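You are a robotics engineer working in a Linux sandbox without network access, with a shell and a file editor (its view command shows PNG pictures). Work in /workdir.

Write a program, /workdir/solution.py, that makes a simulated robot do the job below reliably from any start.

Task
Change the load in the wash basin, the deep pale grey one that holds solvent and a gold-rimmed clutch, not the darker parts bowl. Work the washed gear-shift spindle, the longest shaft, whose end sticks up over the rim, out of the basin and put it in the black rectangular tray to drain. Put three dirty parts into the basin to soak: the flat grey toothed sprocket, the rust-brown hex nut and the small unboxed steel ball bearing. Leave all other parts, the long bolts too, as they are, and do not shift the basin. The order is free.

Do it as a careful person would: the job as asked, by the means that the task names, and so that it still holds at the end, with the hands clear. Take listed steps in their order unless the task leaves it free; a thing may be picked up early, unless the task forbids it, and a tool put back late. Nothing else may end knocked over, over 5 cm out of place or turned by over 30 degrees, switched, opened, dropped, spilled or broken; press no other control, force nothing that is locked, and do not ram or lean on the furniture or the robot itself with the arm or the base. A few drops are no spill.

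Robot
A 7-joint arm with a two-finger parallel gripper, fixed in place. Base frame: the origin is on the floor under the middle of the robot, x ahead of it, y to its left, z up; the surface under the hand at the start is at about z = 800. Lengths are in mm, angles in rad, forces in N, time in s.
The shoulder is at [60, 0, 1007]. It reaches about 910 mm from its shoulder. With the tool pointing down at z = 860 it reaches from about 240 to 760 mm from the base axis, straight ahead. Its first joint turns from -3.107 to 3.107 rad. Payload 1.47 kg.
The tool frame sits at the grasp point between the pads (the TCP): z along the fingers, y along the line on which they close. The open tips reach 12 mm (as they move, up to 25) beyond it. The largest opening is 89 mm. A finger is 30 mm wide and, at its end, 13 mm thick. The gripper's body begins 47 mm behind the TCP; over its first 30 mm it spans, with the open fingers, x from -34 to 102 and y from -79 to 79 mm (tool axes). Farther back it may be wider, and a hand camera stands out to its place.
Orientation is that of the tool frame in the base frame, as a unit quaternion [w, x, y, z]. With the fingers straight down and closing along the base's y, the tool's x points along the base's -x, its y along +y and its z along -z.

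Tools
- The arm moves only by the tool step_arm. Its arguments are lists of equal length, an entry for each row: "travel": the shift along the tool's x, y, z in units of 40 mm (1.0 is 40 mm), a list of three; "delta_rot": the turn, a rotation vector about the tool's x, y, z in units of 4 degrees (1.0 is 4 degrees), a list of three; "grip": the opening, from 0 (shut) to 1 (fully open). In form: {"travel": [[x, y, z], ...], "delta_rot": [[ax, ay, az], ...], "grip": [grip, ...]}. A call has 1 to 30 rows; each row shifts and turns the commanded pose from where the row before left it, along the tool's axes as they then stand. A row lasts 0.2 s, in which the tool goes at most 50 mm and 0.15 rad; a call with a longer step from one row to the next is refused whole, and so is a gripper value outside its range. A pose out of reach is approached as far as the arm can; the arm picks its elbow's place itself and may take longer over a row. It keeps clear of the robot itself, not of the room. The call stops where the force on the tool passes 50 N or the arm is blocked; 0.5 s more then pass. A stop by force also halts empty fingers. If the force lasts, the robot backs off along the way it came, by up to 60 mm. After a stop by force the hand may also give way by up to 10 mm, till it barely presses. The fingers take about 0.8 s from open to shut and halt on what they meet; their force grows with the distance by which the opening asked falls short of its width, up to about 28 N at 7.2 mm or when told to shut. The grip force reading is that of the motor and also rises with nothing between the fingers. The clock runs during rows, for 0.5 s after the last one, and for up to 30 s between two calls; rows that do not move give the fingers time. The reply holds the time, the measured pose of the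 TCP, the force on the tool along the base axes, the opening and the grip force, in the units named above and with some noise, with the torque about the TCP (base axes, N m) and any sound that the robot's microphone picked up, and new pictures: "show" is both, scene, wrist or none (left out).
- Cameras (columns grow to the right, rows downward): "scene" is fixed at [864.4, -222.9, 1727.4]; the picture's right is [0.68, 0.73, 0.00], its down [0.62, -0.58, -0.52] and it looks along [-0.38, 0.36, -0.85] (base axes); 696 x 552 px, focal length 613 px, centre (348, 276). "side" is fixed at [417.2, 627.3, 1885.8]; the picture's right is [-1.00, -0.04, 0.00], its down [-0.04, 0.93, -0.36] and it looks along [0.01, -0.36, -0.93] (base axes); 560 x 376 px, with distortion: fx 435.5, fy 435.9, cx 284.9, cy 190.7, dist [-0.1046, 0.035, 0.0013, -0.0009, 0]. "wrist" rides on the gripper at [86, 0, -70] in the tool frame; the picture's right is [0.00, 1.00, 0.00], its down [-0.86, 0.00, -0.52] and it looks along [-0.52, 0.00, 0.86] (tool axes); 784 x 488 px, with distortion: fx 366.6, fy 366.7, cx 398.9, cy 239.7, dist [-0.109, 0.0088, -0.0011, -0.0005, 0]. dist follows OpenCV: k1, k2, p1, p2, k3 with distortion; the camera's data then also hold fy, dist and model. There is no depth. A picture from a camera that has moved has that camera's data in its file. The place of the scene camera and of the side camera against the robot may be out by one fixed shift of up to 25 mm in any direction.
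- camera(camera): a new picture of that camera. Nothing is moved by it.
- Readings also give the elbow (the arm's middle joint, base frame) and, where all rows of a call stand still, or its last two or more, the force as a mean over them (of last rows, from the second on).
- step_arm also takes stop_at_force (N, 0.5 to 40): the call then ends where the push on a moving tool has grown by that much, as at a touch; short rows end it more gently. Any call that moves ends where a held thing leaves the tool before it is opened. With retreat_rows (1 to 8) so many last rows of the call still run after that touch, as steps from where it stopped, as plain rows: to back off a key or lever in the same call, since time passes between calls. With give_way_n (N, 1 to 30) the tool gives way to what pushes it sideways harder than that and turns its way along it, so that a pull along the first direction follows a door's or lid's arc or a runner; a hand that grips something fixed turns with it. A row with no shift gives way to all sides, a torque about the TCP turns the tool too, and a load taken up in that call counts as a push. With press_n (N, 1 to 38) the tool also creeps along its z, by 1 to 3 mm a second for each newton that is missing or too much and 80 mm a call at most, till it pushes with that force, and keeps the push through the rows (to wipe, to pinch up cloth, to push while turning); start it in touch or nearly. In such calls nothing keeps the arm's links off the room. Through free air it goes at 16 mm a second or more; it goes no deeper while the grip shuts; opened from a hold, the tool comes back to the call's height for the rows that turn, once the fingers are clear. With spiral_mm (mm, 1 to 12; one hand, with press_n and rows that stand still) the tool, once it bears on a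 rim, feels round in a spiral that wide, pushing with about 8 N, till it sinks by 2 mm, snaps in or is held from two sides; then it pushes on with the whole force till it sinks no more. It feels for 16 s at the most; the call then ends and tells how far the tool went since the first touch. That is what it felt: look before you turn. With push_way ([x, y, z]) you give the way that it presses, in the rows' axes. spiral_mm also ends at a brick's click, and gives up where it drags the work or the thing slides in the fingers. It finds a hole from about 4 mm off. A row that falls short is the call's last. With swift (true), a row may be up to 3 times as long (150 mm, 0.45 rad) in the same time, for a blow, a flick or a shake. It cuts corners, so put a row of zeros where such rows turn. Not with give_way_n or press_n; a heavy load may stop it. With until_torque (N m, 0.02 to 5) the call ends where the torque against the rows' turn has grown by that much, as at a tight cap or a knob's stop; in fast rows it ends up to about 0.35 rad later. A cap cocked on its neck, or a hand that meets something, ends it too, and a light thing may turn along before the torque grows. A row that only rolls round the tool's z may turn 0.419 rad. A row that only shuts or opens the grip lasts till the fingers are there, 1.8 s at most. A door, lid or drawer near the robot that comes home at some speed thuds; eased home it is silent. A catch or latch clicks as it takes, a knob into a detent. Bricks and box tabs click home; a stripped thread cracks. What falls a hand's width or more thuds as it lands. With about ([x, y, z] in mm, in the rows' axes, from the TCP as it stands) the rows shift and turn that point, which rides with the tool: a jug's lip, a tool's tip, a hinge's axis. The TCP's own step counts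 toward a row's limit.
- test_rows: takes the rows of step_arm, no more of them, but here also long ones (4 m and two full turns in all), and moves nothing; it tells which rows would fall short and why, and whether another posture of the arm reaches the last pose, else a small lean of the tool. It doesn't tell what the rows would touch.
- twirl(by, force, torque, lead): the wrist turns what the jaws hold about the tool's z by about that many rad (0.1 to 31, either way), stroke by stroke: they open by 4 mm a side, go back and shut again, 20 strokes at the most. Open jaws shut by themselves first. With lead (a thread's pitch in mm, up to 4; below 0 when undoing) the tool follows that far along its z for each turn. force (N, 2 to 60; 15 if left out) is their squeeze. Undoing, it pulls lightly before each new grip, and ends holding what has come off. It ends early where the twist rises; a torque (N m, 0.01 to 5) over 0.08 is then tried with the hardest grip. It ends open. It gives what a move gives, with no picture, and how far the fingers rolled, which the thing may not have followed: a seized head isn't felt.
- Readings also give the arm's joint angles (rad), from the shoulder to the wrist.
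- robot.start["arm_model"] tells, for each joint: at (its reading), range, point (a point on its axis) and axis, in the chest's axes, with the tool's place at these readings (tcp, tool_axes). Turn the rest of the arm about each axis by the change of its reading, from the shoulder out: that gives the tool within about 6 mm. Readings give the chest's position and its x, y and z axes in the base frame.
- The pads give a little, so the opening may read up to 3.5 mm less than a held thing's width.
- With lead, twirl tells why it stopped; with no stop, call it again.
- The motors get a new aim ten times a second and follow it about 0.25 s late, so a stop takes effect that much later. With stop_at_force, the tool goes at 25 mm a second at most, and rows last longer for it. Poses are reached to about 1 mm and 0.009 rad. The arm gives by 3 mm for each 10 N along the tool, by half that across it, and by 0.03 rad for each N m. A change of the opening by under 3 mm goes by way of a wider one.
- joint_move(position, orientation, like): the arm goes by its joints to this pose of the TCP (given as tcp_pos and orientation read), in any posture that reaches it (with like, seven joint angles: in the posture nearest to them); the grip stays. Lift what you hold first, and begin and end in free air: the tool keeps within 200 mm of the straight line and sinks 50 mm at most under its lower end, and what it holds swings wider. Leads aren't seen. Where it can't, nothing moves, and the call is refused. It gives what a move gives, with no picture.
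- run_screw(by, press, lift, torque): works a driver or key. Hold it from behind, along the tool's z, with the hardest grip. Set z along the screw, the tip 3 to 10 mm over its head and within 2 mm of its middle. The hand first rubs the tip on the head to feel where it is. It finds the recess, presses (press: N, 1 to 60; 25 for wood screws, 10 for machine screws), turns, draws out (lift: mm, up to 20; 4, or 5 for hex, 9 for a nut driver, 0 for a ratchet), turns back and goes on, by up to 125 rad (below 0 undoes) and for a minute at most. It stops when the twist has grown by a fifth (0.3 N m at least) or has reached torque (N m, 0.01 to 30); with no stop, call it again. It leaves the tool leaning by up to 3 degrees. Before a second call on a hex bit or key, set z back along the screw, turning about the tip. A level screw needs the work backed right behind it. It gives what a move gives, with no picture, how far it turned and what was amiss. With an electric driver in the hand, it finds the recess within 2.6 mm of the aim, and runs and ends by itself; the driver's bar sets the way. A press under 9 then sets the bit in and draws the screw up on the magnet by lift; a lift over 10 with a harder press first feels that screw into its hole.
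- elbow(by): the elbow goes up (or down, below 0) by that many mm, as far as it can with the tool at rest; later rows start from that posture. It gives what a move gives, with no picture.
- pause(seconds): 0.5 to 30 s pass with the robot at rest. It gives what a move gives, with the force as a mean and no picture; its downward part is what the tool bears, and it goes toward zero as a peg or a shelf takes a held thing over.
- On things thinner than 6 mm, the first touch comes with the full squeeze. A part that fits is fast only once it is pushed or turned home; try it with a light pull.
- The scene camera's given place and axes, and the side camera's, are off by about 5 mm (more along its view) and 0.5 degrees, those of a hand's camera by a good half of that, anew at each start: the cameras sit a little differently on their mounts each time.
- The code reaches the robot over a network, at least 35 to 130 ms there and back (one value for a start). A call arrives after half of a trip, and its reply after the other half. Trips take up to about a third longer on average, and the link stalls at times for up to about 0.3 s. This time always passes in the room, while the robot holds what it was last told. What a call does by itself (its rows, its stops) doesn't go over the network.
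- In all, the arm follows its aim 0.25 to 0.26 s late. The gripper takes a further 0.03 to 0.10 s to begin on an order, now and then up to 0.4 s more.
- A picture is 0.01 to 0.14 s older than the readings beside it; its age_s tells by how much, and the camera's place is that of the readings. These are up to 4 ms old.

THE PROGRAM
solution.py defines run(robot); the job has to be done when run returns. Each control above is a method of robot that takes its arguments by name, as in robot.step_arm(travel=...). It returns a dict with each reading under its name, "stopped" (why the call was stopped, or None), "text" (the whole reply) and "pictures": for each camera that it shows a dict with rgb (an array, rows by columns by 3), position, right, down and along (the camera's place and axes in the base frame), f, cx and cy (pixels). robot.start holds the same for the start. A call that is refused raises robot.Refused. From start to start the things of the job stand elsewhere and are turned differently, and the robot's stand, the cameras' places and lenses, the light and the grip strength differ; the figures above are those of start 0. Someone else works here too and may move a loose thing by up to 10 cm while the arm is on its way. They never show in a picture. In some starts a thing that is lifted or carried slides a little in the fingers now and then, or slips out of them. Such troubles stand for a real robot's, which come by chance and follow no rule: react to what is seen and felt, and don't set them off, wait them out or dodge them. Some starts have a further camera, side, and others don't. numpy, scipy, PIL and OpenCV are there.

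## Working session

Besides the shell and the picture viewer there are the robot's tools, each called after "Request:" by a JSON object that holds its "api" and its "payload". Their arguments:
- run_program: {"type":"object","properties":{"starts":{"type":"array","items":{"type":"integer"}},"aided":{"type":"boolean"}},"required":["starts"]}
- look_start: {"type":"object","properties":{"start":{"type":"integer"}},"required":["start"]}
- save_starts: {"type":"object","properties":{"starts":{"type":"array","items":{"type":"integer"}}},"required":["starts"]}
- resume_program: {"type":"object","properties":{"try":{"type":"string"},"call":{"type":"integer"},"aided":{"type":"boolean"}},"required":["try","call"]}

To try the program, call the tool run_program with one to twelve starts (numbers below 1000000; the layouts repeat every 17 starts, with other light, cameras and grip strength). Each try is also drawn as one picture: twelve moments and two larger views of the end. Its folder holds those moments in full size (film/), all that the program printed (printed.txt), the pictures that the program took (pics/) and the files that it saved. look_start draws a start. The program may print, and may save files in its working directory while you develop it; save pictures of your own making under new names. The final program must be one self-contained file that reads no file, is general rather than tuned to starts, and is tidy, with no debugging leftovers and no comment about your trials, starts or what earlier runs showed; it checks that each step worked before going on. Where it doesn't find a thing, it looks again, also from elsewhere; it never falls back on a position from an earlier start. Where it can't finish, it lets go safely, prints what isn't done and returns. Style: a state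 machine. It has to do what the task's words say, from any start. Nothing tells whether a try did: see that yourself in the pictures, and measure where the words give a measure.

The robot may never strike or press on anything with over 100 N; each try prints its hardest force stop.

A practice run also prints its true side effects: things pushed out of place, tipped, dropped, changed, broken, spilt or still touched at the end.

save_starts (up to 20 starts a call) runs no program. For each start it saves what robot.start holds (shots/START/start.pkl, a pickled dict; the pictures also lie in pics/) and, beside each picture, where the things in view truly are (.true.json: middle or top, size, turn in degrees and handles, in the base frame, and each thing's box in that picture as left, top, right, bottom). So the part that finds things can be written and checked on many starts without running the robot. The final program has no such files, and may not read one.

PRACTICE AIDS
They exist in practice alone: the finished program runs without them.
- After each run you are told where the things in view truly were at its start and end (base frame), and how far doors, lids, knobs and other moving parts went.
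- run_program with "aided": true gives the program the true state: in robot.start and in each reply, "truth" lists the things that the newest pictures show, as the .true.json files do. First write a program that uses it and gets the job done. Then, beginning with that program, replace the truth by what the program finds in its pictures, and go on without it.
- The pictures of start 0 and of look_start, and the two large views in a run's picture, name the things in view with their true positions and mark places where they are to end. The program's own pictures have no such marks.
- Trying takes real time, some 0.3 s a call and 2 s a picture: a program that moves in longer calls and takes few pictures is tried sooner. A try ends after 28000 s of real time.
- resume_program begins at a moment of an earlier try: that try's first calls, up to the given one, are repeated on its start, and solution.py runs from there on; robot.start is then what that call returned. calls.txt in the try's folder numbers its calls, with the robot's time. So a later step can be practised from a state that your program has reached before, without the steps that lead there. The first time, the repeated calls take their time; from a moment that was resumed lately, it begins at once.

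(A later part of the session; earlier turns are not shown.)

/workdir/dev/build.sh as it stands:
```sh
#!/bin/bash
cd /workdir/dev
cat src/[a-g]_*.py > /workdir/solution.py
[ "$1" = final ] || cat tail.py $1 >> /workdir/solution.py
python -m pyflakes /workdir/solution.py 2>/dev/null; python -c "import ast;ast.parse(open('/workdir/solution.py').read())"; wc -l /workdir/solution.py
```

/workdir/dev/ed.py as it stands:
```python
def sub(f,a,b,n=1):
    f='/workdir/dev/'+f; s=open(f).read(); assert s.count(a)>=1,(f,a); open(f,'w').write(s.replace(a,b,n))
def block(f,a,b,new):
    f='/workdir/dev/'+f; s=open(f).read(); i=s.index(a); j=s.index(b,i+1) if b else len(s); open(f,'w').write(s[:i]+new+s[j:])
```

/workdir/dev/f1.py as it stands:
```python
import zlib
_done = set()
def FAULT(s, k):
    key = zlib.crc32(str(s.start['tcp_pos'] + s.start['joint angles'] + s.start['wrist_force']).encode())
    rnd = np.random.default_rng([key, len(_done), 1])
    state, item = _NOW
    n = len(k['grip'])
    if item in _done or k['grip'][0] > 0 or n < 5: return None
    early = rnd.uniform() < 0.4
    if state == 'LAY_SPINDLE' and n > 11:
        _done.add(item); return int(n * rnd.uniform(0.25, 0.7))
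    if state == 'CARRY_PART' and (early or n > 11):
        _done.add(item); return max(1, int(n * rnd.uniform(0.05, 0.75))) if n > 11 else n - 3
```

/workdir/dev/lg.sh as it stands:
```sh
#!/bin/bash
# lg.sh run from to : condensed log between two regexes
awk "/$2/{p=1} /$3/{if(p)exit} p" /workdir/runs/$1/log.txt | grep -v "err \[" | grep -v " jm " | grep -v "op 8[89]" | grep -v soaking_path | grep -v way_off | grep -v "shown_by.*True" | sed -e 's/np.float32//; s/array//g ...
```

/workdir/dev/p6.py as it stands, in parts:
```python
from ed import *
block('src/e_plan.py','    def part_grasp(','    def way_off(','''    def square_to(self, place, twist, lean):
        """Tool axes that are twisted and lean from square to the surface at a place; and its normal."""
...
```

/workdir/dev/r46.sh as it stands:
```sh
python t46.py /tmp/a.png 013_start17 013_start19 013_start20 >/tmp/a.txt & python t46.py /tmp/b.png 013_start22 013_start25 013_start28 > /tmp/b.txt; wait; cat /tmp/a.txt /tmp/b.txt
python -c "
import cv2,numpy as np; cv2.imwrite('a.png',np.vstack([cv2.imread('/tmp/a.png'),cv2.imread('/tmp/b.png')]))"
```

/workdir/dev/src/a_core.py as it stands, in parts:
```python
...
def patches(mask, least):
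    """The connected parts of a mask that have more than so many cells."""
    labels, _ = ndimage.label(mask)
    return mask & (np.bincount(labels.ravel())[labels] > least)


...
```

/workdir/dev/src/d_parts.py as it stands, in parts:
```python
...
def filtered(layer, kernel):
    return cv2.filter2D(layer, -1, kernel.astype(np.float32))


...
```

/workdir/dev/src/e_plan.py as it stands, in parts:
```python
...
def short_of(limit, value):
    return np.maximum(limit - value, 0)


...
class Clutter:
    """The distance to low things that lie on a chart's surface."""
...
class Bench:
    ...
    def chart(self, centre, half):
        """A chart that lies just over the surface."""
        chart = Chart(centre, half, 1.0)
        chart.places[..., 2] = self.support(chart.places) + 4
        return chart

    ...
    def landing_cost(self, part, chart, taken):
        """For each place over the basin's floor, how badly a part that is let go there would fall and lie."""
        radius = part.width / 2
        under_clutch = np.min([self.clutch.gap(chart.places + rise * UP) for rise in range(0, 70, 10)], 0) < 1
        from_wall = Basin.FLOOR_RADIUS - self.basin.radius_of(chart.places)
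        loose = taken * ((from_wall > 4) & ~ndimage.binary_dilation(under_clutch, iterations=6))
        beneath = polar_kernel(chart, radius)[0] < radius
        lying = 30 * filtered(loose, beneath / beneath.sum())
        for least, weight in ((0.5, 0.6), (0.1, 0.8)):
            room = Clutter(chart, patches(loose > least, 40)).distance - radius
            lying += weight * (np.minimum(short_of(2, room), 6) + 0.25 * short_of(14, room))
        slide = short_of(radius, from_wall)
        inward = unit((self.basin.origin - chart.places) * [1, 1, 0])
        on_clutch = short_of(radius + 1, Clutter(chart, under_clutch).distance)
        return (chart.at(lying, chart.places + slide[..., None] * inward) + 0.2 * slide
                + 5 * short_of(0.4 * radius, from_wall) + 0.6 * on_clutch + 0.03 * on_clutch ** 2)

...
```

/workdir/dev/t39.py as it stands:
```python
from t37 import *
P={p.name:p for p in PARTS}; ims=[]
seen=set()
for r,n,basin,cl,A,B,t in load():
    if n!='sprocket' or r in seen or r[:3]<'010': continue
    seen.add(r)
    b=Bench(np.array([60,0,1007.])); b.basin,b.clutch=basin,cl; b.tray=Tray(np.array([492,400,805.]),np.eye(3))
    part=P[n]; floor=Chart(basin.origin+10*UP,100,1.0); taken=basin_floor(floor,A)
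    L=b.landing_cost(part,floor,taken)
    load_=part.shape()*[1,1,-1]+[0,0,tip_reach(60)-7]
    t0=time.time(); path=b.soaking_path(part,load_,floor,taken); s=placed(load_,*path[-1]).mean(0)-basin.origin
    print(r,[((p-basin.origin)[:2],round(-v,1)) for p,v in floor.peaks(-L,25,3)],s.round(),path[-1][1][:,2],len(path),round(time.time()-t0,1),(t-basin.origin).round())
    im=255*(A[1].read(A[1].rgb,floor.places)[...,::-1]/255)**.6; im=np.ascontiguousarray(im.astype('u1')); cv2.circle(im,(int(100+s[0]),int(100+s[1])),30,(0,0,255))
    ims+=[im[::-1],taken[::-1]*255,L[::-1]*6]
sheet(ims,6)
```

View /workdir/dev/a.png

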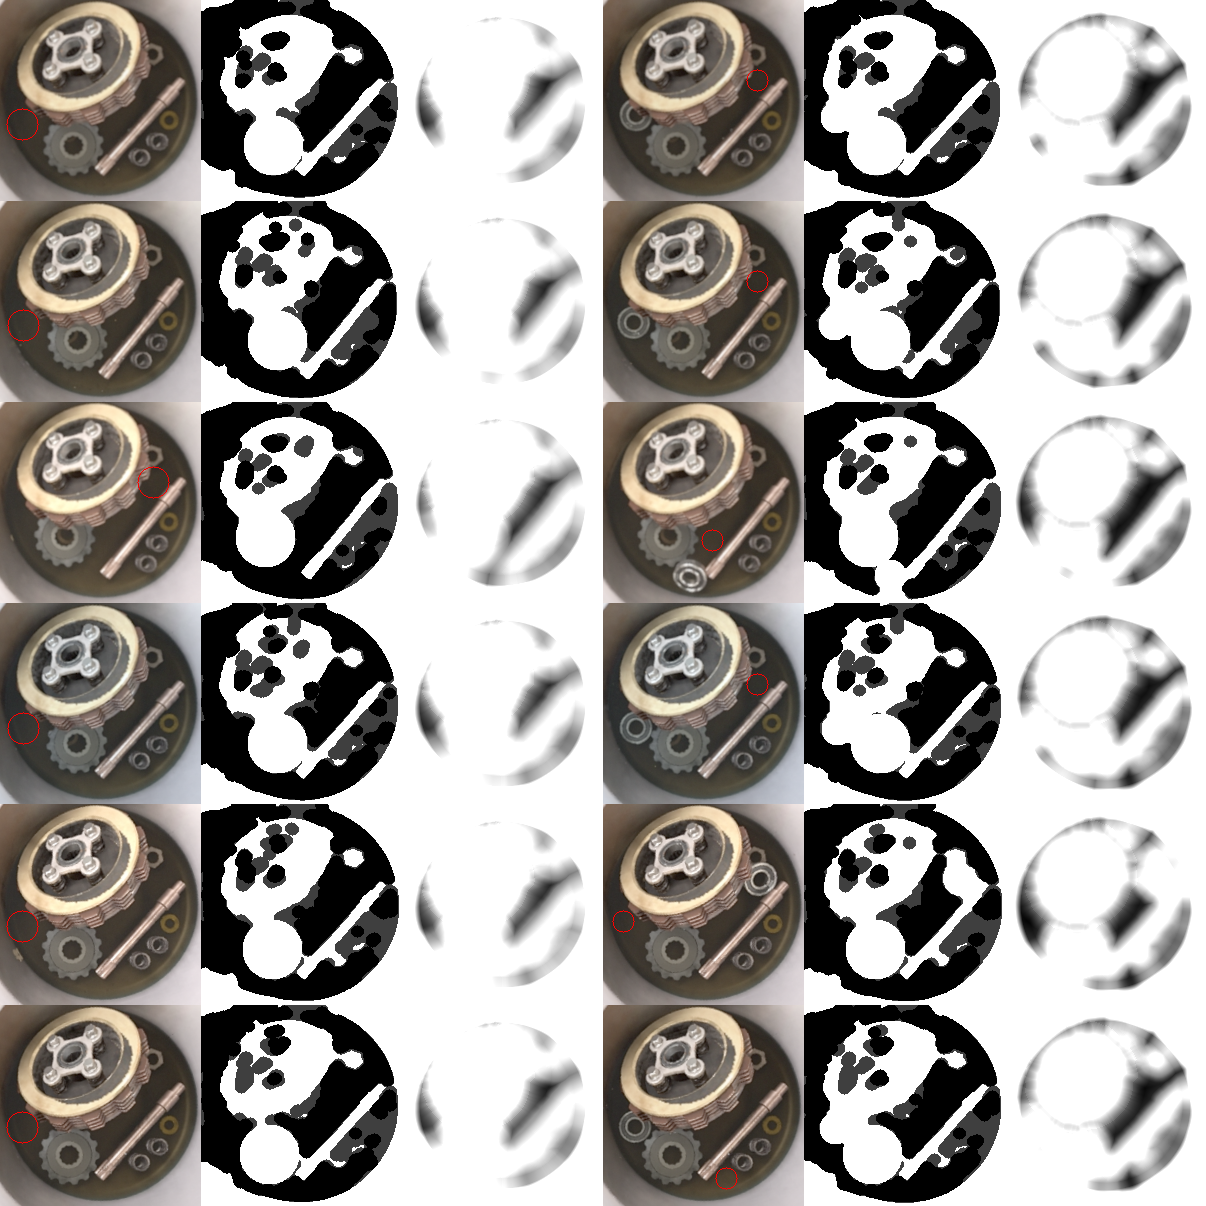

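```bash
cd /workdir/dev; python - <<'E'
from ed import *
sub('src/e_plan.py','''        lying = 30 * filtered(loose, beneath / beneath.sum())
''','''        frail = cv2.GaussianBlur(np.float32((loose > 0.1) & (loose < 0.5)), (0, 0), 14 / chart.step)
        lying = 30 * filtered(loose, beneath / beneath.sum()) + 40 * short_of(frail, 0.08)
''')
E
bash r46.sh; python t39.py | cut -c1-20,100-250
```

```text
013_start17 ball bearing [((44, 16), 3.8), ((-79, -22), 5.4), ((22, -70), 19.9), ((41, 63), 21.7)] [-77. -23.  71.] [ 0.07  0.05 -1.  ] spring 93
013_start17 hex nut [((40, 16), 1.2), ((24, -74), 4.0), ((13, -27), 4.0), ((42, 65), 9.1)] [55. 20. 39.] [ 0.36  0.46 -0.81] spring 17
013_start19 ball bearing [((42, 12), 4.6), ((-80, -20), 5.1), ((20, -17), 9.5), ((41, 63), 21.6)] [-77. -24.  69.] [ 0.06  0.06 -1.  ] spring 91
013_start19 hex nut [((39, 14), 1.2), ((20, -20), 3.2), ((27, -73), 7.6), ((42, 65), 8.1)] [54. 20. 36.] [ 0.33  0.43 -0.84] spring 15
013_start20 ball bearing [((47, 18), 5.0), ((11, -29), 5.7), ((37, 3), 5.7), ((-82, -2), 12.7)] [53. 20. 40.] [ 0.36  0.42 -0.83] spring 17
013_start20 hex nut [((43, 16), 1.6), ((13, -25), 2.1), ((-84, -2), 3.7), ((28, -73), 8.3)] [ 10. -38.  47.] [ 0.25 -0.04 -0.97] spring 19
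013_start22 ball bearing [((-79, -22), 5.0), ((47, 18), 5.3), ((22, -70), 19.2), ((41, 65), 21.1)] [-76. -24.  68.] [ 0.05  0.06 -1.  ] spring 91
013_start22 hex nut [((43, 17), 2.0), ((23, -74), 3.8), ((41, 66), 7.1), ((-82, 18), 9.8)] [54. 20. 35.] [ 0.33  0.46 -0.82] spring 13
013_start25 ball bearing [((48, 19), 5.1), ((-79, -22), 5.9), ((13, -22), 9.5), ((24, -69), 18.5)] [-78. -22.  70.] [ 0.06  0.02 -1.  ] spring 94
013_start25 hex nut [((-79, -16), 0.6), ((33, -1), 2.8), ((14, -24), 3.2), ((24, -74), 3.8)] [-79. -16.  68.] [ 0.06  0.07 -1.  ] spring 96
013_start28 ball bearing [((44, 16), 3.8), ((-80, -20), 5.8), ((11, -24), 10.9), ((24, -69), 19.1)] [-78. -22.  72.] [ 0.11  0.06 -0.99] spring 94
013_start28 hex nut [((40, 17), 1.2), ((11, -28), 3.6), ((10, -29), 3.6), ((24, -74), 3.9)] [ 24. -73.  68.] [ 0.47 -0.02 -0.88] spring 31Traceback (most recent call last):
  File "/workdir/dev/t39.py", line 8, in <module>
    part=P[n]; floor=Chart(basin.origin+10*UP,100,1.0); taken=basin_floor(floor,A)
                                                              ~~~~~~~~~~~^^^^^^^^^
TypeError: basin_floor() missing 1 required positional argument: 'soaking'
```

```bash
cd /workdir/dev; python - <<'E'
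from ed import *
sub('src/e_plan.py','''        frail = cv2.GaussianBlur(np.float32((loose > 0.1) & (loose < 0.5)), (0, 0), 14 / chart.step)
        lying = 30 * filtered(loose, beneath / beneath.sum()) + 40 * short_of(frail, 0.08)
''','''        frail = Clutter(chart, patches((loose > 0.1) & (loose < 0.5), 600 / chart.step ** 2))
        lying = 30 * filtered(loose, beneath / beneath.sum()) + 0.6 * short_of(26, frail.distance).clip(max=14)
''')
E
sed -i 's/basin_floor(floor,A)/basin_floor(floor,A,{})/' t39.py
bash r46.sh; python t39.py | sed 's/array//g; s/np.float64//g' | cut -c1-150
```

```text
013_start17 ball bearing [((44, 16), 3.8), ((-79, -22), 5.4), ((41, 63), 21.7), ((64, -35), 24.0)] [-77. -23.  71.] [ 0.07  0.05 -1.  ] spring 93
013_start17 hex nut [((40, 16), 1.2), ((13, -26), 4.4), ((42, 65), 9.1), ((22, -74), 10.6)] [55. 20. 39.] [ 0.36  0.45 -0.82] spring 17
013_start19 ball bearing [((42, 12), 4.6), ((-80, -20), 5.1), ((20, -17), 9.5), ((41, 63), 21.6)] [-77. -24.  69.] [ 0.06  0.06 -1.  ] spring 91
013_start19 hex nut [((39, 14), 1.2), ((20, -20), 3.2), ((42, 65), 8.1), ((-82, 20), 10.3)] [54. 20. 36.] [ 0.33  0.43 -0.84] spring 15
013_start20 ball bearing [((47, 18), 5.0), ((11, -29), 5.7), ((37, 3), 5.7), ((-82, -2), 12.7)] [53. 20. 40.] [ 0.36  0.42 -0.83] spring 17
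013_start20 hex nut [((43, 16), 1.6), ((13, -25), 2.1), ((-84, -2), 3.7), ((28, -72), 7.8)] [ 10. -38.  47.] [ 0.25 -0.04 -0.97] spring 19
013_start22 ball bearing [((-79, -22), 5.0), ((47, 18), 5.3), ((41, 65), 21.1), ((64, -35), 23.6)] [-76. -24.  68.] [ 0.05  0.06 -1.  ] spring 91
013_start22 hex nut [((43, 17), 2.0), ((41, 66), 7.1), ((-82, 18), 9.8), ((21, -75), 10.2)] [55. 20. 35.] [ 0.33  0.45 -0.83] spring 14
013_start25 ball bearing [((48, 19), 5.1), ((-79, -22), 5.9), ((13, -22), 9.5), ((22, -70), 19.5)] [-78. -22.  70.] [ 0.06  0.02 -1.  ] spring 94
013_start25 hex nut [((-79, -16), 0.6), ((33, -1), 2.8), ((14, -24), 3.2), ((24, -74), 3.8)] [-79. -16.  68.] [ 0.06  0.07 -1.  ] spring 96
013_start28 ball bearing [((44, 16), 3.8), ((-80, -20), 5.8), ((11, -24), 10.9), ((41, 63), 22.1)] [-78. -22.  72.] [ 0.11  0.06 -0.99] spring 94
013_start28 hex nut [((40, 17), 1.2), ((11, -28), 3.6), ((10, -29), 3.6), ((23, -74), 4.2)] [ 23. -74.  69.] [ 0.47 -0.06 -0.88] spring 32
010_start0 [(([-40., -59.]), (16.7)), (([63., 24.]), (27.5)), (([ 52., -28.]), (39.3))] [-39. -58.  70.] [ 0.07 -0.09 -0.99] 7 10.2 [-31. -45.   8.]
010_start1 [(([-40., -59.]), (16.4)), (([63., 24.]), (27.0)), (([ 53., -26.]), (39.5))] [-38. -58.  69.] [ 0.04 -0.14 -0.99] 7 10.1 [-21. -39.   9.]
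010_start10 [(([-40., -59.]), (16.6)), (([63., 24.]), (27.2)), (([-17.,  75.]), (76.9))] [-37. -58.  68.] [ 0.05  0.06 -1.  ] 7 8.0 [-27. -46.   9.]
010_start14 [(([-36., -60.]), (16.1)), (([63., 24.]), (27.1)), (([ 53., -26.]), (31.6))] [-35. -60.  65.] [ 0.08 -0.24 -0.97] 7 10.0 [-28. -51.   9.]
010_start16 [(([-40., -60.]), (16.6)), (([62., 24.]), (25.9)), (([-14.,  76.]), (77.1))] [-38. -58.  69.] [ 0.08 -0.06 -1.  ] 7 8.6 [-29. -46.   8.]
010_start7 [(([-39., -59.]), (16.5)), (([63., 24.]), (27.1)), (([ 51., -30.]), (39.0))] [-38. -58.  69.] [ 0.07 -0.04 -1.  ] 7 10.3 [-42. -31.   8.]
011_start12 [(([-39., -58.]), (16.0)), (([63., 24.]), (27.0)), (([-17.,  75.]), (76.4))] [-38. -58.  69.] [ 0.07 -0.05 -1.  ] 7 8.4 [-96.  42.  95.]
011_start4 [(([-39., -60.]), (16.3)), (([ 30., -51.]), (28.1)), (([63., 28.]), (28.2))] [-36. -58.  68.] [ 0.07  0.12 -0.99] 7 9.2 [-114.    0.   95.]
012_start12 [(([-59., -49.]), (21.0)), (([ -5., -56.]), (29.1)), (([63., 22.]), (32.5))] [ -5. -60.  32.] [ 0.15 -0.01 -0.99] 9 10.2 [-118.   81.   30
012_start13 [(([-61., -47.]), (22.1)), (([ -5., -54.]), (30.1)), (([61., 17.]), (31.0))] [ -1. -60.  27.] [ 0.15 -0.07 -0.99] 9 10.8 [-99.  70.  95.]
012_start15 [(([-40., -59.]), (16.7)), (([63., 25.]), (27.2)), (([ 42., -42.]), (43.4))] [-38. -58.  70.] [ 0.06 -0.02 -1.  ] 7 8.8 [-100.   65.   95.
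012_start4 [(([-40., -59.]), (17.6)), (([63., 25.]), (27.1)), (([ 57., -16.]), (39.8))] [-37. -57.  67.] [ 0.05  0.21 -0.98] 7 7.6 [-153.  120.    3.]
```

```bash
cd /workdir/dev; python - <<'E'
from ed import *
sub('src/e_plan.py','''        frail = Clutter(chart, patches((loose > 0.1) & (loose < 0.5), 600 / chart.step ** 2))
        lying = 30 * filtered(loose, beneath / beneath.sum()) + 0.6 * short_of(26, frail.distance).clip(max=14)
''','''        thin = ndimage.binary_dilation((loose > 0.1) & (loose < 0.5), iterations=3)
        frail = Clutter(chart, patches(thin, 1300 / chart.step ** 2))
        lying = 30 * filtered(loose, beneath / beneath.sum()) + 0.6 * short_of(23, frail.distance).clip(max=14)
''')
E
bash r46.sh | grep nut
```

```text
013_start17 hex nut [((40, 16), 1.2), ((13, -26), 4.1), ((42, 65), 9.1), ((22, -74), 10.1)] [55. 20. 40.] [ 0.36  0.45 -0.82] spring 18
013_start19 hex nut [((39, 14), 1.2), ((20, -20), 3.2), ((42, 65), 8.1), ((-82, 20), 10.3)] [54. 20. 36.] [ 0.33  0.43 -0.84] spring 15
013_start20 hex nut [((43, 16), 1.6), ((13, -25), 2.1), ((-84, -2), 3.7), ((42, 65), 9.5)] [55. 20. 38.] [ 0.36  0.46 -0.81] spring 15
013_start22 hex nut [((43, 17), 2.0), ((41, 66), 7.1), ((-82, 18), 9.8), ((22, -74), 9.8)] [55. 20. 35.] [ 0.33  0.45 -0.83] spring 13
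013_start25 hex nut [((-79, -16), 0.6), ((31, -1), 7.4), ((13, -21), 8.2), ((21, -75), 9.5)] [-79. -16.  68.] [ 0.06  0.07 -1.  ] spring 96
013_start28 hex nut [((40, 17), 1.2), ((11, -28), 3.6), ((10, -29), 3.6), ((43, 65), 8.7)] [41. 17. 83.] [ 0.59  0.18 -0.79] spring 52
```

View /workdir/dev/a.png

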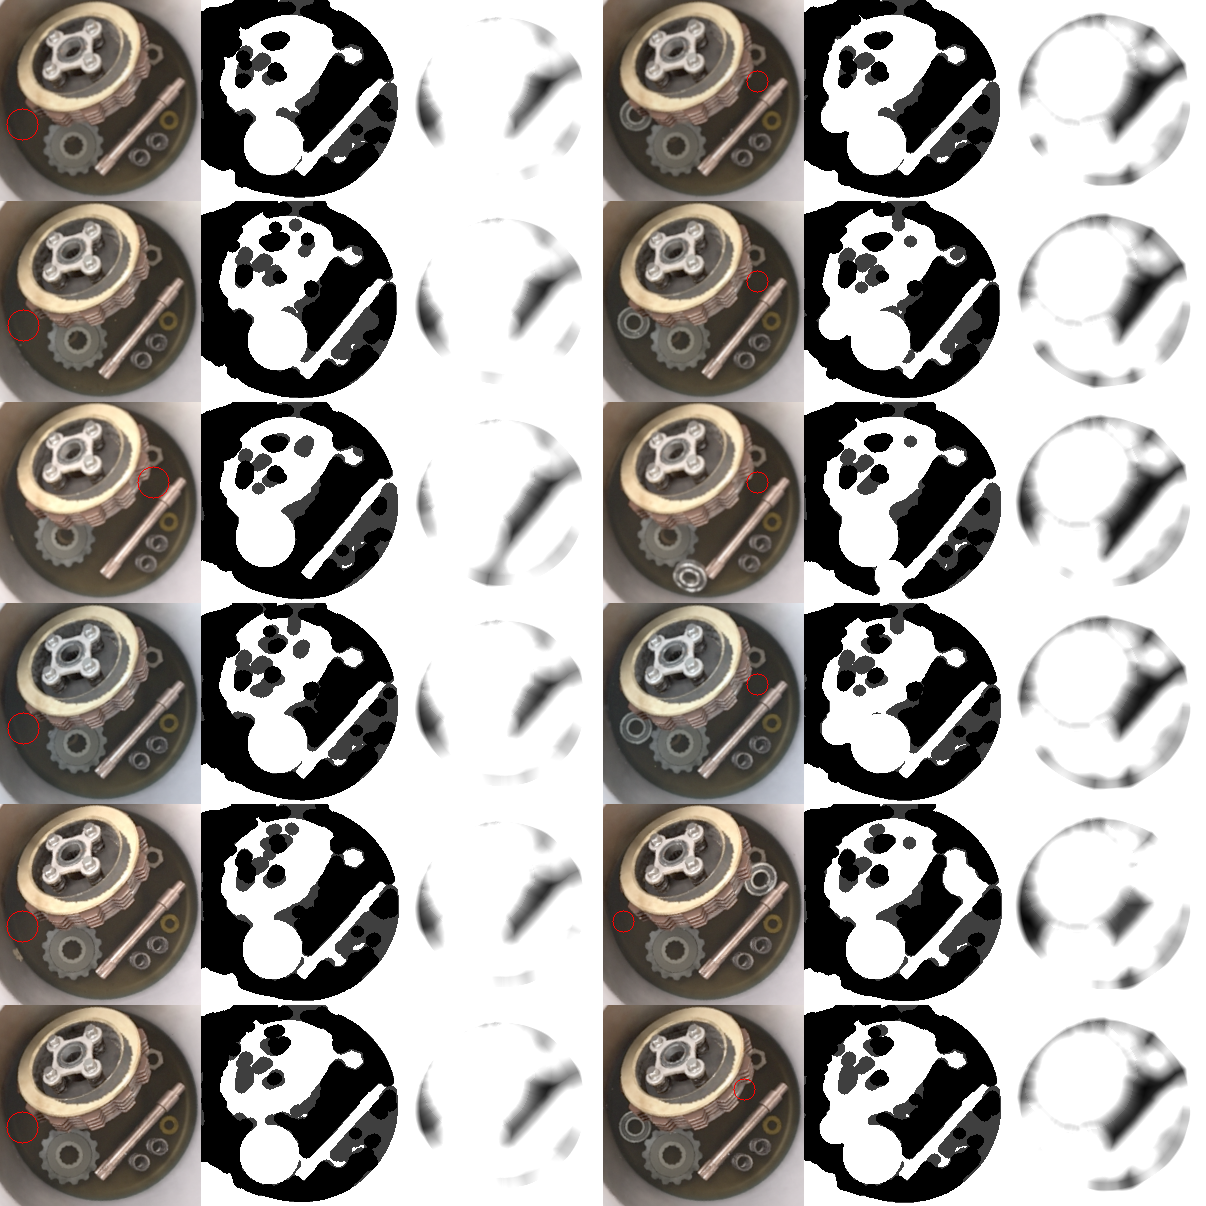

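```bash
cd /workdir/dev; rm -rf old/v3; cp -r src old/v3; ./build.sh f1.py
```

```text
1810 /workdir/solution.py
```

Request:
{"api": "run_program", "payload": {"starts": [12,13,15,6], "aided": true}}

```text
start 12: the program ran to its end; ended at 1053 s after 470 calls; force stops 0; side effects: none; picture: runs/014_start12/film.png
truly, at the start (base frame, mm): gear-shift spindle middle [842.0, 205.0, 847.0], turned 50.0 degrees; drain tray middle [514.0, 515.0, 829.0], turned 177.0 degrees; front sprocket middle [469.0, 472.0, 811.0], turned 180.0 degrees; wash basin middle [804.0, 205.0, 846.0], turned 90.0 degrees; rusty nut middle [459.0, 388.0, 814.0], turned 180.0 degrees; worn ball bearing middle [285.0, -45.0, 804.0], turned -144.0 degrees; clutch cover middle [510.0, -202.0, 842.0], turned 90.0 degrees; sprocket cover middle [468.0, 50.0, 825.0], turned 90.0 degrees; worn ball bearing inner race middle [285.0, -45.0, 804.0], turned to 0.0 degrees (shut 0.0, open 360.0); flat screwdriver middle [225.0, -150.0, 815.0], turned 92.0 degrees
truly, at the end (base frame, mm): gear-shift spindle middle [742.0, 328.0, 806.0], turned 42.0 degrees; drain tray middle [513.0, 515.0, 829.0], turned 177.0 degrees; front sprocket middle [683.0, 282.0, 815.0], turned -125.0 degrees; wash basin middle [804.0, 205.0, 846.0], turned 90.0 degrees; rusty nut middle [732.0, 180.0, 810.0], turned 9.0 degrees; worn ball bearing middle [772.0, 140.0, 808.0], turned -86.0 degrees; sprocket cover middle [468.0, 51.0, 825.0], turned 90.0 degrees; clutch cover middle [510.0, -202.0, 842.0], turned 90.0 degrees; flat screwdriver middle [225.0, -150.0, 815.0], turned 92.0 degrees; kick-start lever middle [646.0, 51.0, 815.0], turned 90.0 degrees; kick-start lever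 boss middle [634.0, 164.0, 811.0], turned to -0.0 degrees (shut 0.0, open -95.0)
truly, parts that move: worn ball bearing inner race turns from 0 (shut) to 360 (open) degrees: 0 at the start, 0 to 1.7 on the way, 1.7 at the end; kick-start lever boss turns from 0 (shut) to -95 (open) degrees: -0 at the start, -0 to -0 on the way, -0 at the end; degreaser bottle trigger turns from 0 (shut) to 20 (open) degrees: -0 at the start, -0 to -0 on the way, -0 at the end; caliper slider slides from 0 (shut) to 150 (open) mm: 0.1 at the start, 0 to 0.4 on the way, 0.2 at the end; tester contact finger turns from 0 (shut) to 110 (open) degrees: 110 at the start, 110 to 110 on the way, 110 at the end; bearing box lid turns from 0 (shut) to 150 (open) degrees: -0 at the start, -0 to -0 on the way, -0 at the end; bearing box lid turns from 0 (shut) to 150 (open) degrees: -0 at the start, -0 to -0 on the way, -0 at the end; bearing box lid turns from 0 (shut) to 150 (open) degrees: -0 at the start, -0 to -0 on the way, -0 at the end
Not done: the spindle is not in the tray.
Not done: the sprocket is not in the basin.

start 13: the program ran to its end; ended at 706 s after 306 calls; force stops 0; side effects: none; picture: runs/014_start13/film.png
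truly, at the start (base frame, mm): gear-shift spindle middle [842.0, 155.0, 847.0], turned 50.0 degrees; drain tray middle [492.0, 300.0, 833.0], turned 180.0 degrees; front sprocket middle [451.0, 254.0, 812.0], turned -178.0 degrees; wash basin middle [804.0, 156.0, 846.0], turned 90.0 degrees; rusty nut middle [444.0, 170.0, 814.0], turned -178.0 degrees; worn ball bearing middle [237.0, 86.0, 804.0], turned 113.0 degrees; sprocket cover middle [468.0, 1.0, 825.0], turned 90.0 degrees; worn ball bearing inner race middle [237.0, 86.0, 804.0], turned to 0.0 degrees (shut 0.0, open 360.0); long flange bolt middle [502.0, 246.0, 816.0], turned -51.0 degrees; kick-start lever boss middle [634.0, 114.0, 811.0], turned to -0.0 degrees (shut 0.0, open -95.0); clutch cover middle [510.0, -252.0, 842.0], turned 90.0 degrees; kick-start lever middle [647.0, 1.0, 815.0], turned 90.0 degrees; long flange bolt middle [417.0, 334.0, 811.0], turned -110.0 degrees
truly, at the end (base frame, mm): gear-shift spindle middle [639.0, 217.0, 813.0], turned 85.0 degrees; drain tray middle [493.0, 300.0, 833.0], turned 180.0 degrees; front sprocket middle [780.0, 117.0, 809.0], turned -121.0 degrees; wash basin middle [805.0, 156.0, 846.0], turned 90.0 degrees; rusty nut middle [731.0, 138.0, 810.0], turned 109.0 degrees; worn ball bearing middle [854.0, 177.0, 808.0], turned 76.0 degrees; sprocket cover middle [468.0, 1.0, 825.0], turned 90.0 degrees; clutch cover middle [510.0, -252.0, 842.0], turned 90.0 degrees; long flange bolt middle [503.0, 247.0, 817.0], turned -51.0 degrees; kick-start lever boss middle [634.0, 114.0, 811.0], turned to -0.0 degrees (shut 0.0, open -95.0); kick-start lever middle [647.0, 1.0, 815.0], turned 90.0 degrees; flat screwdriver middle [225.0, -200.0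, 815.0], turned 92.0 degrees
truly, parts that move: worn ball bearing inner race turns from 0 (shut) to 360 (open) degrees: 0 at the start, 0 to 0 on the way, 0 at the end; kick-start lever boss turns from 0 (shut) to -95 (open) degrees: -0 at the start, -0 to -0 on the way, -0 at the end; caliper slider slides from 0 (shut) to 150 (open) mm: -0 at the start, -0 to -0 on the way, -0 at the end; bearing box lid turns from 0 (shut) to 150 (open) degrees: -0 at the start, -0 to -0 on the way, -0 at the end; bearing box lid turns from 0 (shut) to 150 (open) degrees: -0 at the start, -0 to -0 on the way, -0 at the end; bearing box lid turns from 0 (shut) to 150 (open) degrees: -0 at the start, -0 to -0 on the way, -0 at the end; degreaser bottle trigger turns from 0 (shut) to 20 (open) degrees: -0 at the start, -0 to -0 on the way, -0 at the end
Not done: the spindle is not in the tray.

start 15: the program ran to its end; ended at 1047 s after 471 calls; force stops 0; side effects: none; picture: runs/014_start15/film.png
truly, at the start (base frame, mm): gear-shift spindle middle [842.0, 205.0, 847.0], turned 50.0 degrees; drain tray middle [492.0, 350.0, 833.0], turned 180.0 degrees; front sprocket middle [451.0, 303.0, 812.0], turned -178.0 degrees; wash basin middle [804.0, 205.0, 846.0], turned 90.0 degrees; rusty nut middle [445.0, 219.0, 814.0], turned -178.0 degrees; worn ball bearing middle [248.0, 118.0, 804.0], turned -17.0 degrees; rubber mallet middle [260.0, 370.0, 829.0], turned 94.0 degrees; long flange bolt middle [417.0, 384.0, 811.0], turned -110.0 degrees; worn ball bearing inner race middle [248.0, 118.0, 804.0], turned to 0.0 degrees (shut 0.0, open 360.0); long flange bolt middle [433.0, 461.0, 812.0], turned -92.0 degrees
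truly, at the end (base frame, mm): gear-shift spindle middle [523.0, 380.0, 817.0], turned 114.0 degrees; drain tray middle [493.0, 350.0, 833.0], turned 180.0 degrees; front sprocket middle [602.0, 261.0, 844.0], turned -123.0 degrees; wash basin middle [804.0, 205.0, 846.0], turned 90.0 degrees; rusty nut middle [733.0, 184.0, 810.0], turned -148.0 degrees; worn ball bearing middle [769.0, 145.0, 808.0], turned 144.0 degrees; sprocket cover middle [468.0, 50.0, 825.0], turned 90.0 degrees; clutch cover middle [510.0, -202.0, 842.0], turned 90.0 degrees; flat screwdriver middle [225.0, -150.0, 815.0], turned 92.0 degrees; kick-start lever middle [647.0, 51.0, 815.0], turned 90.0 degrees; kick-start lever boss middle [634.0, 164.0, 811.0], turned to -0.0 degrees (shut 0.0, open -95.0); long flange bolt middle [503.0, 297.0, 818.0], turned -51.0 degrees
truly, parts that move: worn ball bearing inner race turns from 0 (shut) to 360 (open) degrees: 0 at the start, 0 to 0 on the way, 0 at the end; kick-start lever boss turns from 0 (shut) to -95 (open) degrees: -0 at the start, -0 to -0 on the way, -0 at the end; bearing box lid turns from 0 (shut) to 150 (open) degrees: -0 at the start, -0 to -0 on the way, -0 at the end; degreaser bottle trigger turns from 0 (shut) to 20 (open) degrees: -0 at the start, -0 to -0 on the way, -0 at the end; caliper slider slides from 0 (shut) to 150 (open) mm: -0 at the start, -0 to -0 on the way, -0 at the end; bearing box lid turns from 0 (shut) to 150 (open) degrees: -0 at the start, -0 to -0 on the way, -0 at the end; bearing box lid turns from 0 (shut) to 150 (open) degrees: -0 at the start, -0 to -0 on the way, -0 at the end; tester contact finger turns from 0 (shut) to 110 (open) degrees: 110 at the start, 110 to 110 on the way, 110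 at the end
Not done: the sprocket is not in the basin.

start 6: the program ran to its end; ended at 1428 s after 614 calls; force stops 0; side effects: none; picture: runs/014_start6/film.png
truly, at the start (base frame, mm): gear-shift spindle middle [842.0, 205.0, 847.0], turned 50.0 degrees; drain tray middle [492.0, 350.0, 833.0], turned 180.0 degrees; front sprocket middle [451.0, 304.0, 812.0], turned -178.0 degrees; wash basin middle [804.0, 206.0, 846.0], turned 90.0 degrees; rusty nut middle [444.0, 220.0, 814.0], turned -178.0 degrees; worn ball bearing middle [222.0, 114.0, 804.0], turned 93.0 degrees; rubber mallet middle [260.0, 370.0, 829.0], turned 94.0 degrees
truly, at the end (base frame, mm): gear-shift spindle middle [688.0, 337.0, 806.0], turned 85.0 degrees; drain tray middle [488.0, 348.0, 831.0], turned 178.0 degrees; front sprocket middle [780.0, 162.0, 809.0], turned -75.0 degrees; wash basin middle [804.0, 206.0, 846.0], turned 90.0 degrees; rusty nut middle [623.0, 227.0, 806.0], turned 156.0 degrees; worn ball bearing middle [668.0, 162.0, 816.0], turned 25.0 degrees; sprocket cover middle [468.0, 51.0, 825.0], turned 90.0 degrees; clutch cover middle [510.0, -202.0, 842.0], turned 90.0 degrees; flat screwdriver middle [225.0, -150.0, 815.0], turned 92.0 degrees; kick-start lever middle [647.0, 51.0, 815.0], turned 90.0 degrees; kick-start lever boss middle [634.0, 164.0, 811.0], turned to -0.0 degrees (shut 0.0, open -95.0); worn ball bearing inner race middle [668.0, 162.0, 816.0], turned to 1.0 degrees (shut 0.0, open 360.0); long flange bolt middle [500.0, 298.0, 815.0], turned -48.0 degrees
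truly, parts that move: worn ball bearing inner race turns from 0 (shut) to 360 (open) degrees: 0 at the start, 0 to 1 on the way, 1 at the end; kick-start lever boss turns from 0 (shut) to -95 (open) degrees: -0 at the start, -0 to -0 on the way, -0 at the end; degreaser bottle trigger turns from 0 (shut) to 20 (open) degrees: -0 at the start, -0 to -0 on the way, -0 at the end; caliper slider slides from 0 (shut) to 150 (open) mm: -0 at the start, -0 to -0 on the way, -0 at the end; bearing box lid turns from 0 (shut) to 150 (open) degrees: -0 at the start, -0 to -0 on the way, -0 at the end; bearing box lid turns from 0 (shut) to 150 (open) degrees: -0 at the start, -0 to -0 on the way, -0 at the end; bearing box lid turns from 0 (shut) to 150 (open) degrees: -0 at the start, -0 to -0 on the way, -0 at the end; tester contact finger turns from 0 (shut) to 110 (open) degrees: 110 at the start, 110 to 110 on the way, 110 at the end
Not done: the spindle is not in the tray.
Not done: the ball bearing is not in the basin.
Not done: the hex nut is not in the basin.
```

```bash
cd /workdir/dev; python sumy.py 014; for r in ../runs/0*/log.txt; do awk -v r=$r '/^[A-Z_]+ /{s=$0} /left the tool/ && !/INJECTED/{split(r,a,"/"); print a[3], s, "|", $3,$4,$5,$6,$7,$15,$16,$17,$18,$19,$20}' $r; done | cut -c1-170; ls ../runs
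```

```text
014_start6 SURVEY G:spin SLIP@LAY_S[589.0,391.1,1002.6] G:spin G:spin touch@GRASP_S G:spin touch@GRASP_S G:spin touch@GRASP_S G:spin G:spin touch@GRASP_S GIVE_UP f G:spr h62 SLIP@CARRY[604.3,257.2,941.8] f G:spr h65 touch@RELEASE F1.8 f G:bal h65 SLIP@CARRY[690.1,181.7,953.1] f SEARCH_PART f SEARCH_PART f SEARCH_PART SURVEY f SEARCH_PART f SEARCH_PART f SEARCH_PART SURVEY GIVE_UP f G:hex h29 SLIP@CARRY[702.7,238.2,953.1] f SEARCH_PART f SEARCH_PART f SEARCH_PART SURVEY f SEARCH_PART f SEARCH_PART f SEARCH_PART SURVEY GIVE_UP
014_start12 SURVEY G:spin SLIP@LAY_S[707.7,433.8,1012.8] SEARCH_SPINDLE G:spin G:spin G:spin G:spin G:spin GIVE_UP f G:spr h62 f f G:spr h63 SLIP@CARRY[681.7,277.8,934.5] f SEARCH_PART f SEARCH_PART f SEARCH_PART SURVEY f SEARCH_PART GIVE_UP f G:bal h32 SLIP@CARRY[359.0,-8.2,925.5] f f G:bal h32 SLIP@CARRY[548.5,53.2,939.3] f G:bal h28 f G:hex h53 SLIP@CARRY[703.6,202.0,943.2] f f G:hex h55 F2.6
014_start13 SURVEY G:spin SLIP@LIFT_[862.1,192.9,930.3] G:spin SLIP@LIFT_[863.9,193.0,933.9] G:spin SLIP@LIFT_[861.9,191.3,924.5] G:spin SLIP@LAY_S[657.6,305.7,998.7] G:spin G:spin G:spin GIVE_UP f G:spr h59 SLIP@CARRY[449.9,253.3,936.3] f G:spr h59 f G:bal h30 SLIP@CARRY[331.7,100.1,939.9] f G:bal h73 f G:hex h64 SLIP@CARRY[446.5,176.4,938.6] f G:hex h64
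014_start15 SURVEY G:spin SLIP@LAY_S[725.4,329.5,1014.3] G:spin f G:spr h60 SLIP@CARRY[649.1,233.0,943.1] f SEARCH_PART f SEARCH_PART f SEARCH_PART SURVEY f SEARCH_PART f SEARCH_PART f SEARCH_PART SURVEY GIVE_UP f G:bal h32 SLIP@CARRY[719.0,147.6,944.2] f SEARCH_PART f G:bal h28 f G:bal h28 f G:hex h54 f f G:hex h54 SLIP@CARRY[411.0,302.2,938.3] f G:hex h53
006_start0 GRASP_PART 169.3 sprocket | step1 191.6 [450.0, 304.4, 840.3] -0.155 stopped in row 1: the
008_start2 CARRY_PART 197.9 sprocket | step22 203.2 [662.4, 179.2, 938.3] 0.091 stopped in row 16: the
008_start9 CARRY_PART 199.3 sprocket | step5 201.2 [450.1, 353.0, 851.5] 0.038 stopped in row 5: the
008_start9 CARRY_PART 254.6 sprocket | step22 258.3 [500.2, 344.0, 934.6] 0.03 stopped in row 8: the
008_start9 CARRY_PART 601.8 ball bearing | step30 605.6 [284.0, 107.2, 937.2] -0.812 stopped in row 9: the
009_start5 CARRY_PART 336.7 ball bearing | step8 338.9 [390.9, 66.9, 924.2] 0.058 stopped in row 8: the
009_start5 CARRY_PART 419.9 ball bearing | jm 428.1 [849.7, 163.3, 947.0] 0.093 the held thing left the
009_start8 CARRY_PART 347.4 ball bearing | step26 350.3 [316.8, 59.6, 937.5] 0.278 stopped in row 3: the
009_start9 CARRY_PART 443.4 ball bearing | step8 445.5 [283.2, 96.3, 906.8] 0.265 stopped in row 8: the
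010_start14 LIFT_SPINDLE 100.3 spindle | step27g6 104.6 [855.8, 199.0, 947.0] 0.07 stopped in row 19: the
010_start7 CARRY_PART 192.1 sprocket | step18 197.8 [732.1, 164.6, 953.6] 0.124 stopped in row 17: the
011_start13 LIFT_SPINDLE 96.8 spindle | step27g6 103.1 [845.9, 195.3, 982.1] -0.003 stopped in row 27: the
011_start4 LIFT_SPINDLE 98.0 spindle | step28g6 104.5 [841.6, 289.1, 987.4] 0.058 stopped in row 28: the
011_start4 LAY_SPINDLE 264.4 spindle | step23 265.5 [837.7, 303.4, 1004.6] -0.049 stopped in row 3: the
012_start13 CARRY_PART 711.7 ball bearing | step8 713.9 [338.9, 91.2, 910.6] 0.267 stopped in row 8: the
012_start4 CARRY_PART 331.5 sprocket | step18 334.5 [498.1, 352.6, 934.5] -0.052 stopped in row 3: the
013_start22 CARRY_PART 198.8 sprocket | step6 200.9 [445.7, 257.7, 930.3] 0.155 stopped in row 6: the
014_start12 CARRY_PART 771.0 ball bearing | step8 773.3 [359.0, -8.2, 925.5] 0.164 stopped in row 8: the
014_start13 LIFT_SPINDLE 95.5 spindle | step27g6 98.7 [862.1, 192.9, 930.3] 0.108 stopped in row 14: the
014_start13 LIFT_SPINDLE 139.9 spindle | step26g6 143.4 [863.9, 193.0, 933.9] -0.009 stopped in row 15: the
014_start13 LIFT_SPINDLE 184.8 spindle | step26g6 187.7 [861.9, 191.3, 924.5] 0.023 stopped in row 12: the
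002_start0
003_start0
004_start0
005_start1
005_start11
005_start12
005_start13
005_start15
005_start3
005_start4
005_start9
006_start0
007_start0
008_start11
008_start12
008_start2
008_start9
009_start2
009_start3
009_start5
009_start6
009_start8
009_start9
010_start0
010_start1
010_start10
010_start14
010_start16
010_start7
011_start12
011_start13
011_start15
011_start4
012_start12
012_start13
012_start15
012_start4
013_start17
013_start19
013_start20
013_start22
013_start25
013_start28
014_start12
014_start13
014_start15
014_start6
```

```bash
cd /workdir/dev; ./lg.sh 014_start13 '^GRASP_SP' '^LAY_SP' 250 | grep -v find_clutch | grep -v tray_berth| head -60; grep -h -A12 "^GRASP_SP" ../runs/012_start13/log.txt | head -16 | cut -c1-200 | grep -v "err \["
```

```text
GRASP_SPINDLE 61.2 spindle
 spindle_grasp [8.7] [860.39 192.61 894.75] [ 0.48 0.13 -0.87] 8.530903055850175
 . 38 step9 88.3 [826.6, 183.3, 956.7] F [0.0, 0.4, -0.1] op 29.8  
 . 39 step1g5 89.1 [826.6, 183.1, 956.9] F [0.9, 0.3, 0.3] op 29.8  
 pic 12 . 42 step18g4 94.3 [860.6, 192.5, 895.3] F [0.2, -0.3, 0.3] op 29.8  
 . 43 step1 95.5 [859.3, 192.2, 893.6] F [-0.7, 0.6, -0.2] op 16.3  
LIFT_SPINDLE 95.5 spindle
 . 44 step27g6 98.7 [862.1, 192.9, 930.3] F [-0.8, 0.2, -0.1] op 0.0  STOP 14: the held thing left the tool; the commanded pose is
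FIND_SPINDLE 98.7 spindle
 pic 13 TRUE gear-shift spindle [844.0, 155.0, 846.0] 49.0 97
 find_spindle [5.9] Spindle(origin=([771.07, 73.61, 808.83]), axes=([[ 0.59, 0.74, 0.34], [ 0.68, -0.67, 0.28], [ 0.43, 0.06, -0.9 ]])) 
GRASP_SPINDLE 107.7 spindle
 spindle_grasp [8.7] [863.94 189.15 893.59] [ 0.57 0.05 -0.82] 8.099943768881753
 . 54 step9 132.7 [824.7, 185.7, 951.3] F [-0.2, -0.8, 0.6] op 29.9  
 . 55 step1g5 133.5 [824.7, 185.6, 951.4] F [0.8, 0.9, 0.3] op 29.9  
 pic 16 . 58 step18g4 138.7 [864.7, 188.8, 894.0] F [-0.5, -1.0, 0.1] op 29.9  
 . 59 step1 139.9 [864.5, 189.1, 892.5] F [0.5, 0.6, -0.5] op 15.8  
LIFT_SPINDLE 139.9 spindle
 . 60 step26g6 143.4 [863.9, 193.0, 933.9] F [0.0, 0.2, 0.1] op 0.1  STOP 15: the held thing left the tool; the commanded pose is
FIND_SPINDLE 143.4 spindle
 pic 17 TRUE gear-shift spindle [846.0, 159.0, 847.0] 51.0 80
 find_spindle [5.9] Spindle(origin=([777.85, 70. , 807.87]), axes=([[ 0.57, 0.7 , 0.44], [ 0.69, -0.69, 0.2 ], [ 0.44, 0.19, -0.88]])) 
GRASP_SPINDLE 152.3 spindle
 spindle_grasp [8.4] [866.08 185.83 893.52] [ 0.52 0.04 -0.86] 8.089379777116255
 . 70 step9 177.5 [830.4, 182.3, 951.8] F [-0.1, 1.1, 0.0] op 30.6  
 . 71 step1g5 178.3 [830.4, 182.1, 952.2] F [-0.1, 0.1, 0.4] op 30.6  
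 pic 20 . 74 step18g4 183.7 [866.5, 184.8, 893.5] F [0.1, 0.3, -0.6] op 30.6  
 . 75 step1 184.8 [866.3, 185.4, 892.6] F [-0.6, 0.0, -0.3] op 16.0  
LIFT_SPINDLE 184.8 spindle
 . 76 step26g6 187.7 [861.9, 191.3, 924.5] F [-0.4, -0.1, 0.6] op 0.2  STOP 12: the held thing left the tool; the commanded pose is
FIND_SPINDLE 187.7 spindle
 pic 21 TRUE gear-shift spindle [838.0, 162.0, 853.0] 49.0 40
 find_spindle [6.2] Spindle(origin=([777.08, 72.11, 810.57]), axes=([[ 0.59, 0.59, -0.55], [ 0.68, 0.01, 0.73], [ 0.44, -0.81, -0.39]])) 
GRASP_SPINDLE 196.7 spindle
 spindle_grasp [8.4] [868.86 188.12 894.62] [ 0.69 0.02 -0.73] 7.262686185922097
 . 86 step9 222.0 [821.9, 187.5, 952.2] F [-0.2, 1.4, -0.5] op 30.5  
 . 87 step2g5 223.0 [821.0, 186.8, 945.0] F [-0.4, 0.4, 0.4] op 30.5  
 pic 24 . 90 step18g4 228.2 [868.5, 188.0, 894.5] F [0.2, -0.4, 0.7] op 30.5  
 . 91 step1 229.4 [867.7, 188.9, 893.6] F [-2.3, 1.6, 0.1] op 15.8  
LIFT_SPINDLE 229.4 spindle
 . 92 step23g6 234.5 [865.3, 192.9, 968.6] F [0.3, 0.2, -1.7] op 15.6  
GRASP_SPINDLE 60.6 spindle
    spindle_grasp [8.1] [860.76 192.65 894.37] [ 0.46  0.14 -0.88] 8.262405239207979
    tray_berth [2.1] [479.96 368.   848.64] [ 0.54  0.31 -0.78]
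      . 38 step9 84.3 [828.5, 182.2, 956.7] F [0.7, -0.7, 0.6] op 30.2 j3 0.148 
      . 39 step1g5 85.1 [828.5, 182.2, 956.4] F [0.0, -0.1, 0.3] op 30.2 j3 0.148  mean force: [-0.03, 0.15, -0.55]
      . 40 jm 85.9 [828.5, 182.2, 956.5] F [-0.5, -0.2, 0.8] op 30.2 j3 0.148 
      pic 12
    shown_by [0.1] Spindle True
      . 42 step18g4 90.3 [860.6, 192.0, 893.0] F [0.1, -1.1, -0.2] op 30.2 j3 0.136 
      . 43 step1 91.5 [860.7, 192.1, 894.2] F [0.6, 0.9, 0.0] op 16.4 j3 0.136  mean force: [-0.04, -0.1, 0.19]
--
GRASP_SPINDLE 139.4 spindle
    spindle_grasp [12.1] [829.5  111.43 826.57] [ 0.33  0.37 -0.87] -6.836174431412701
```

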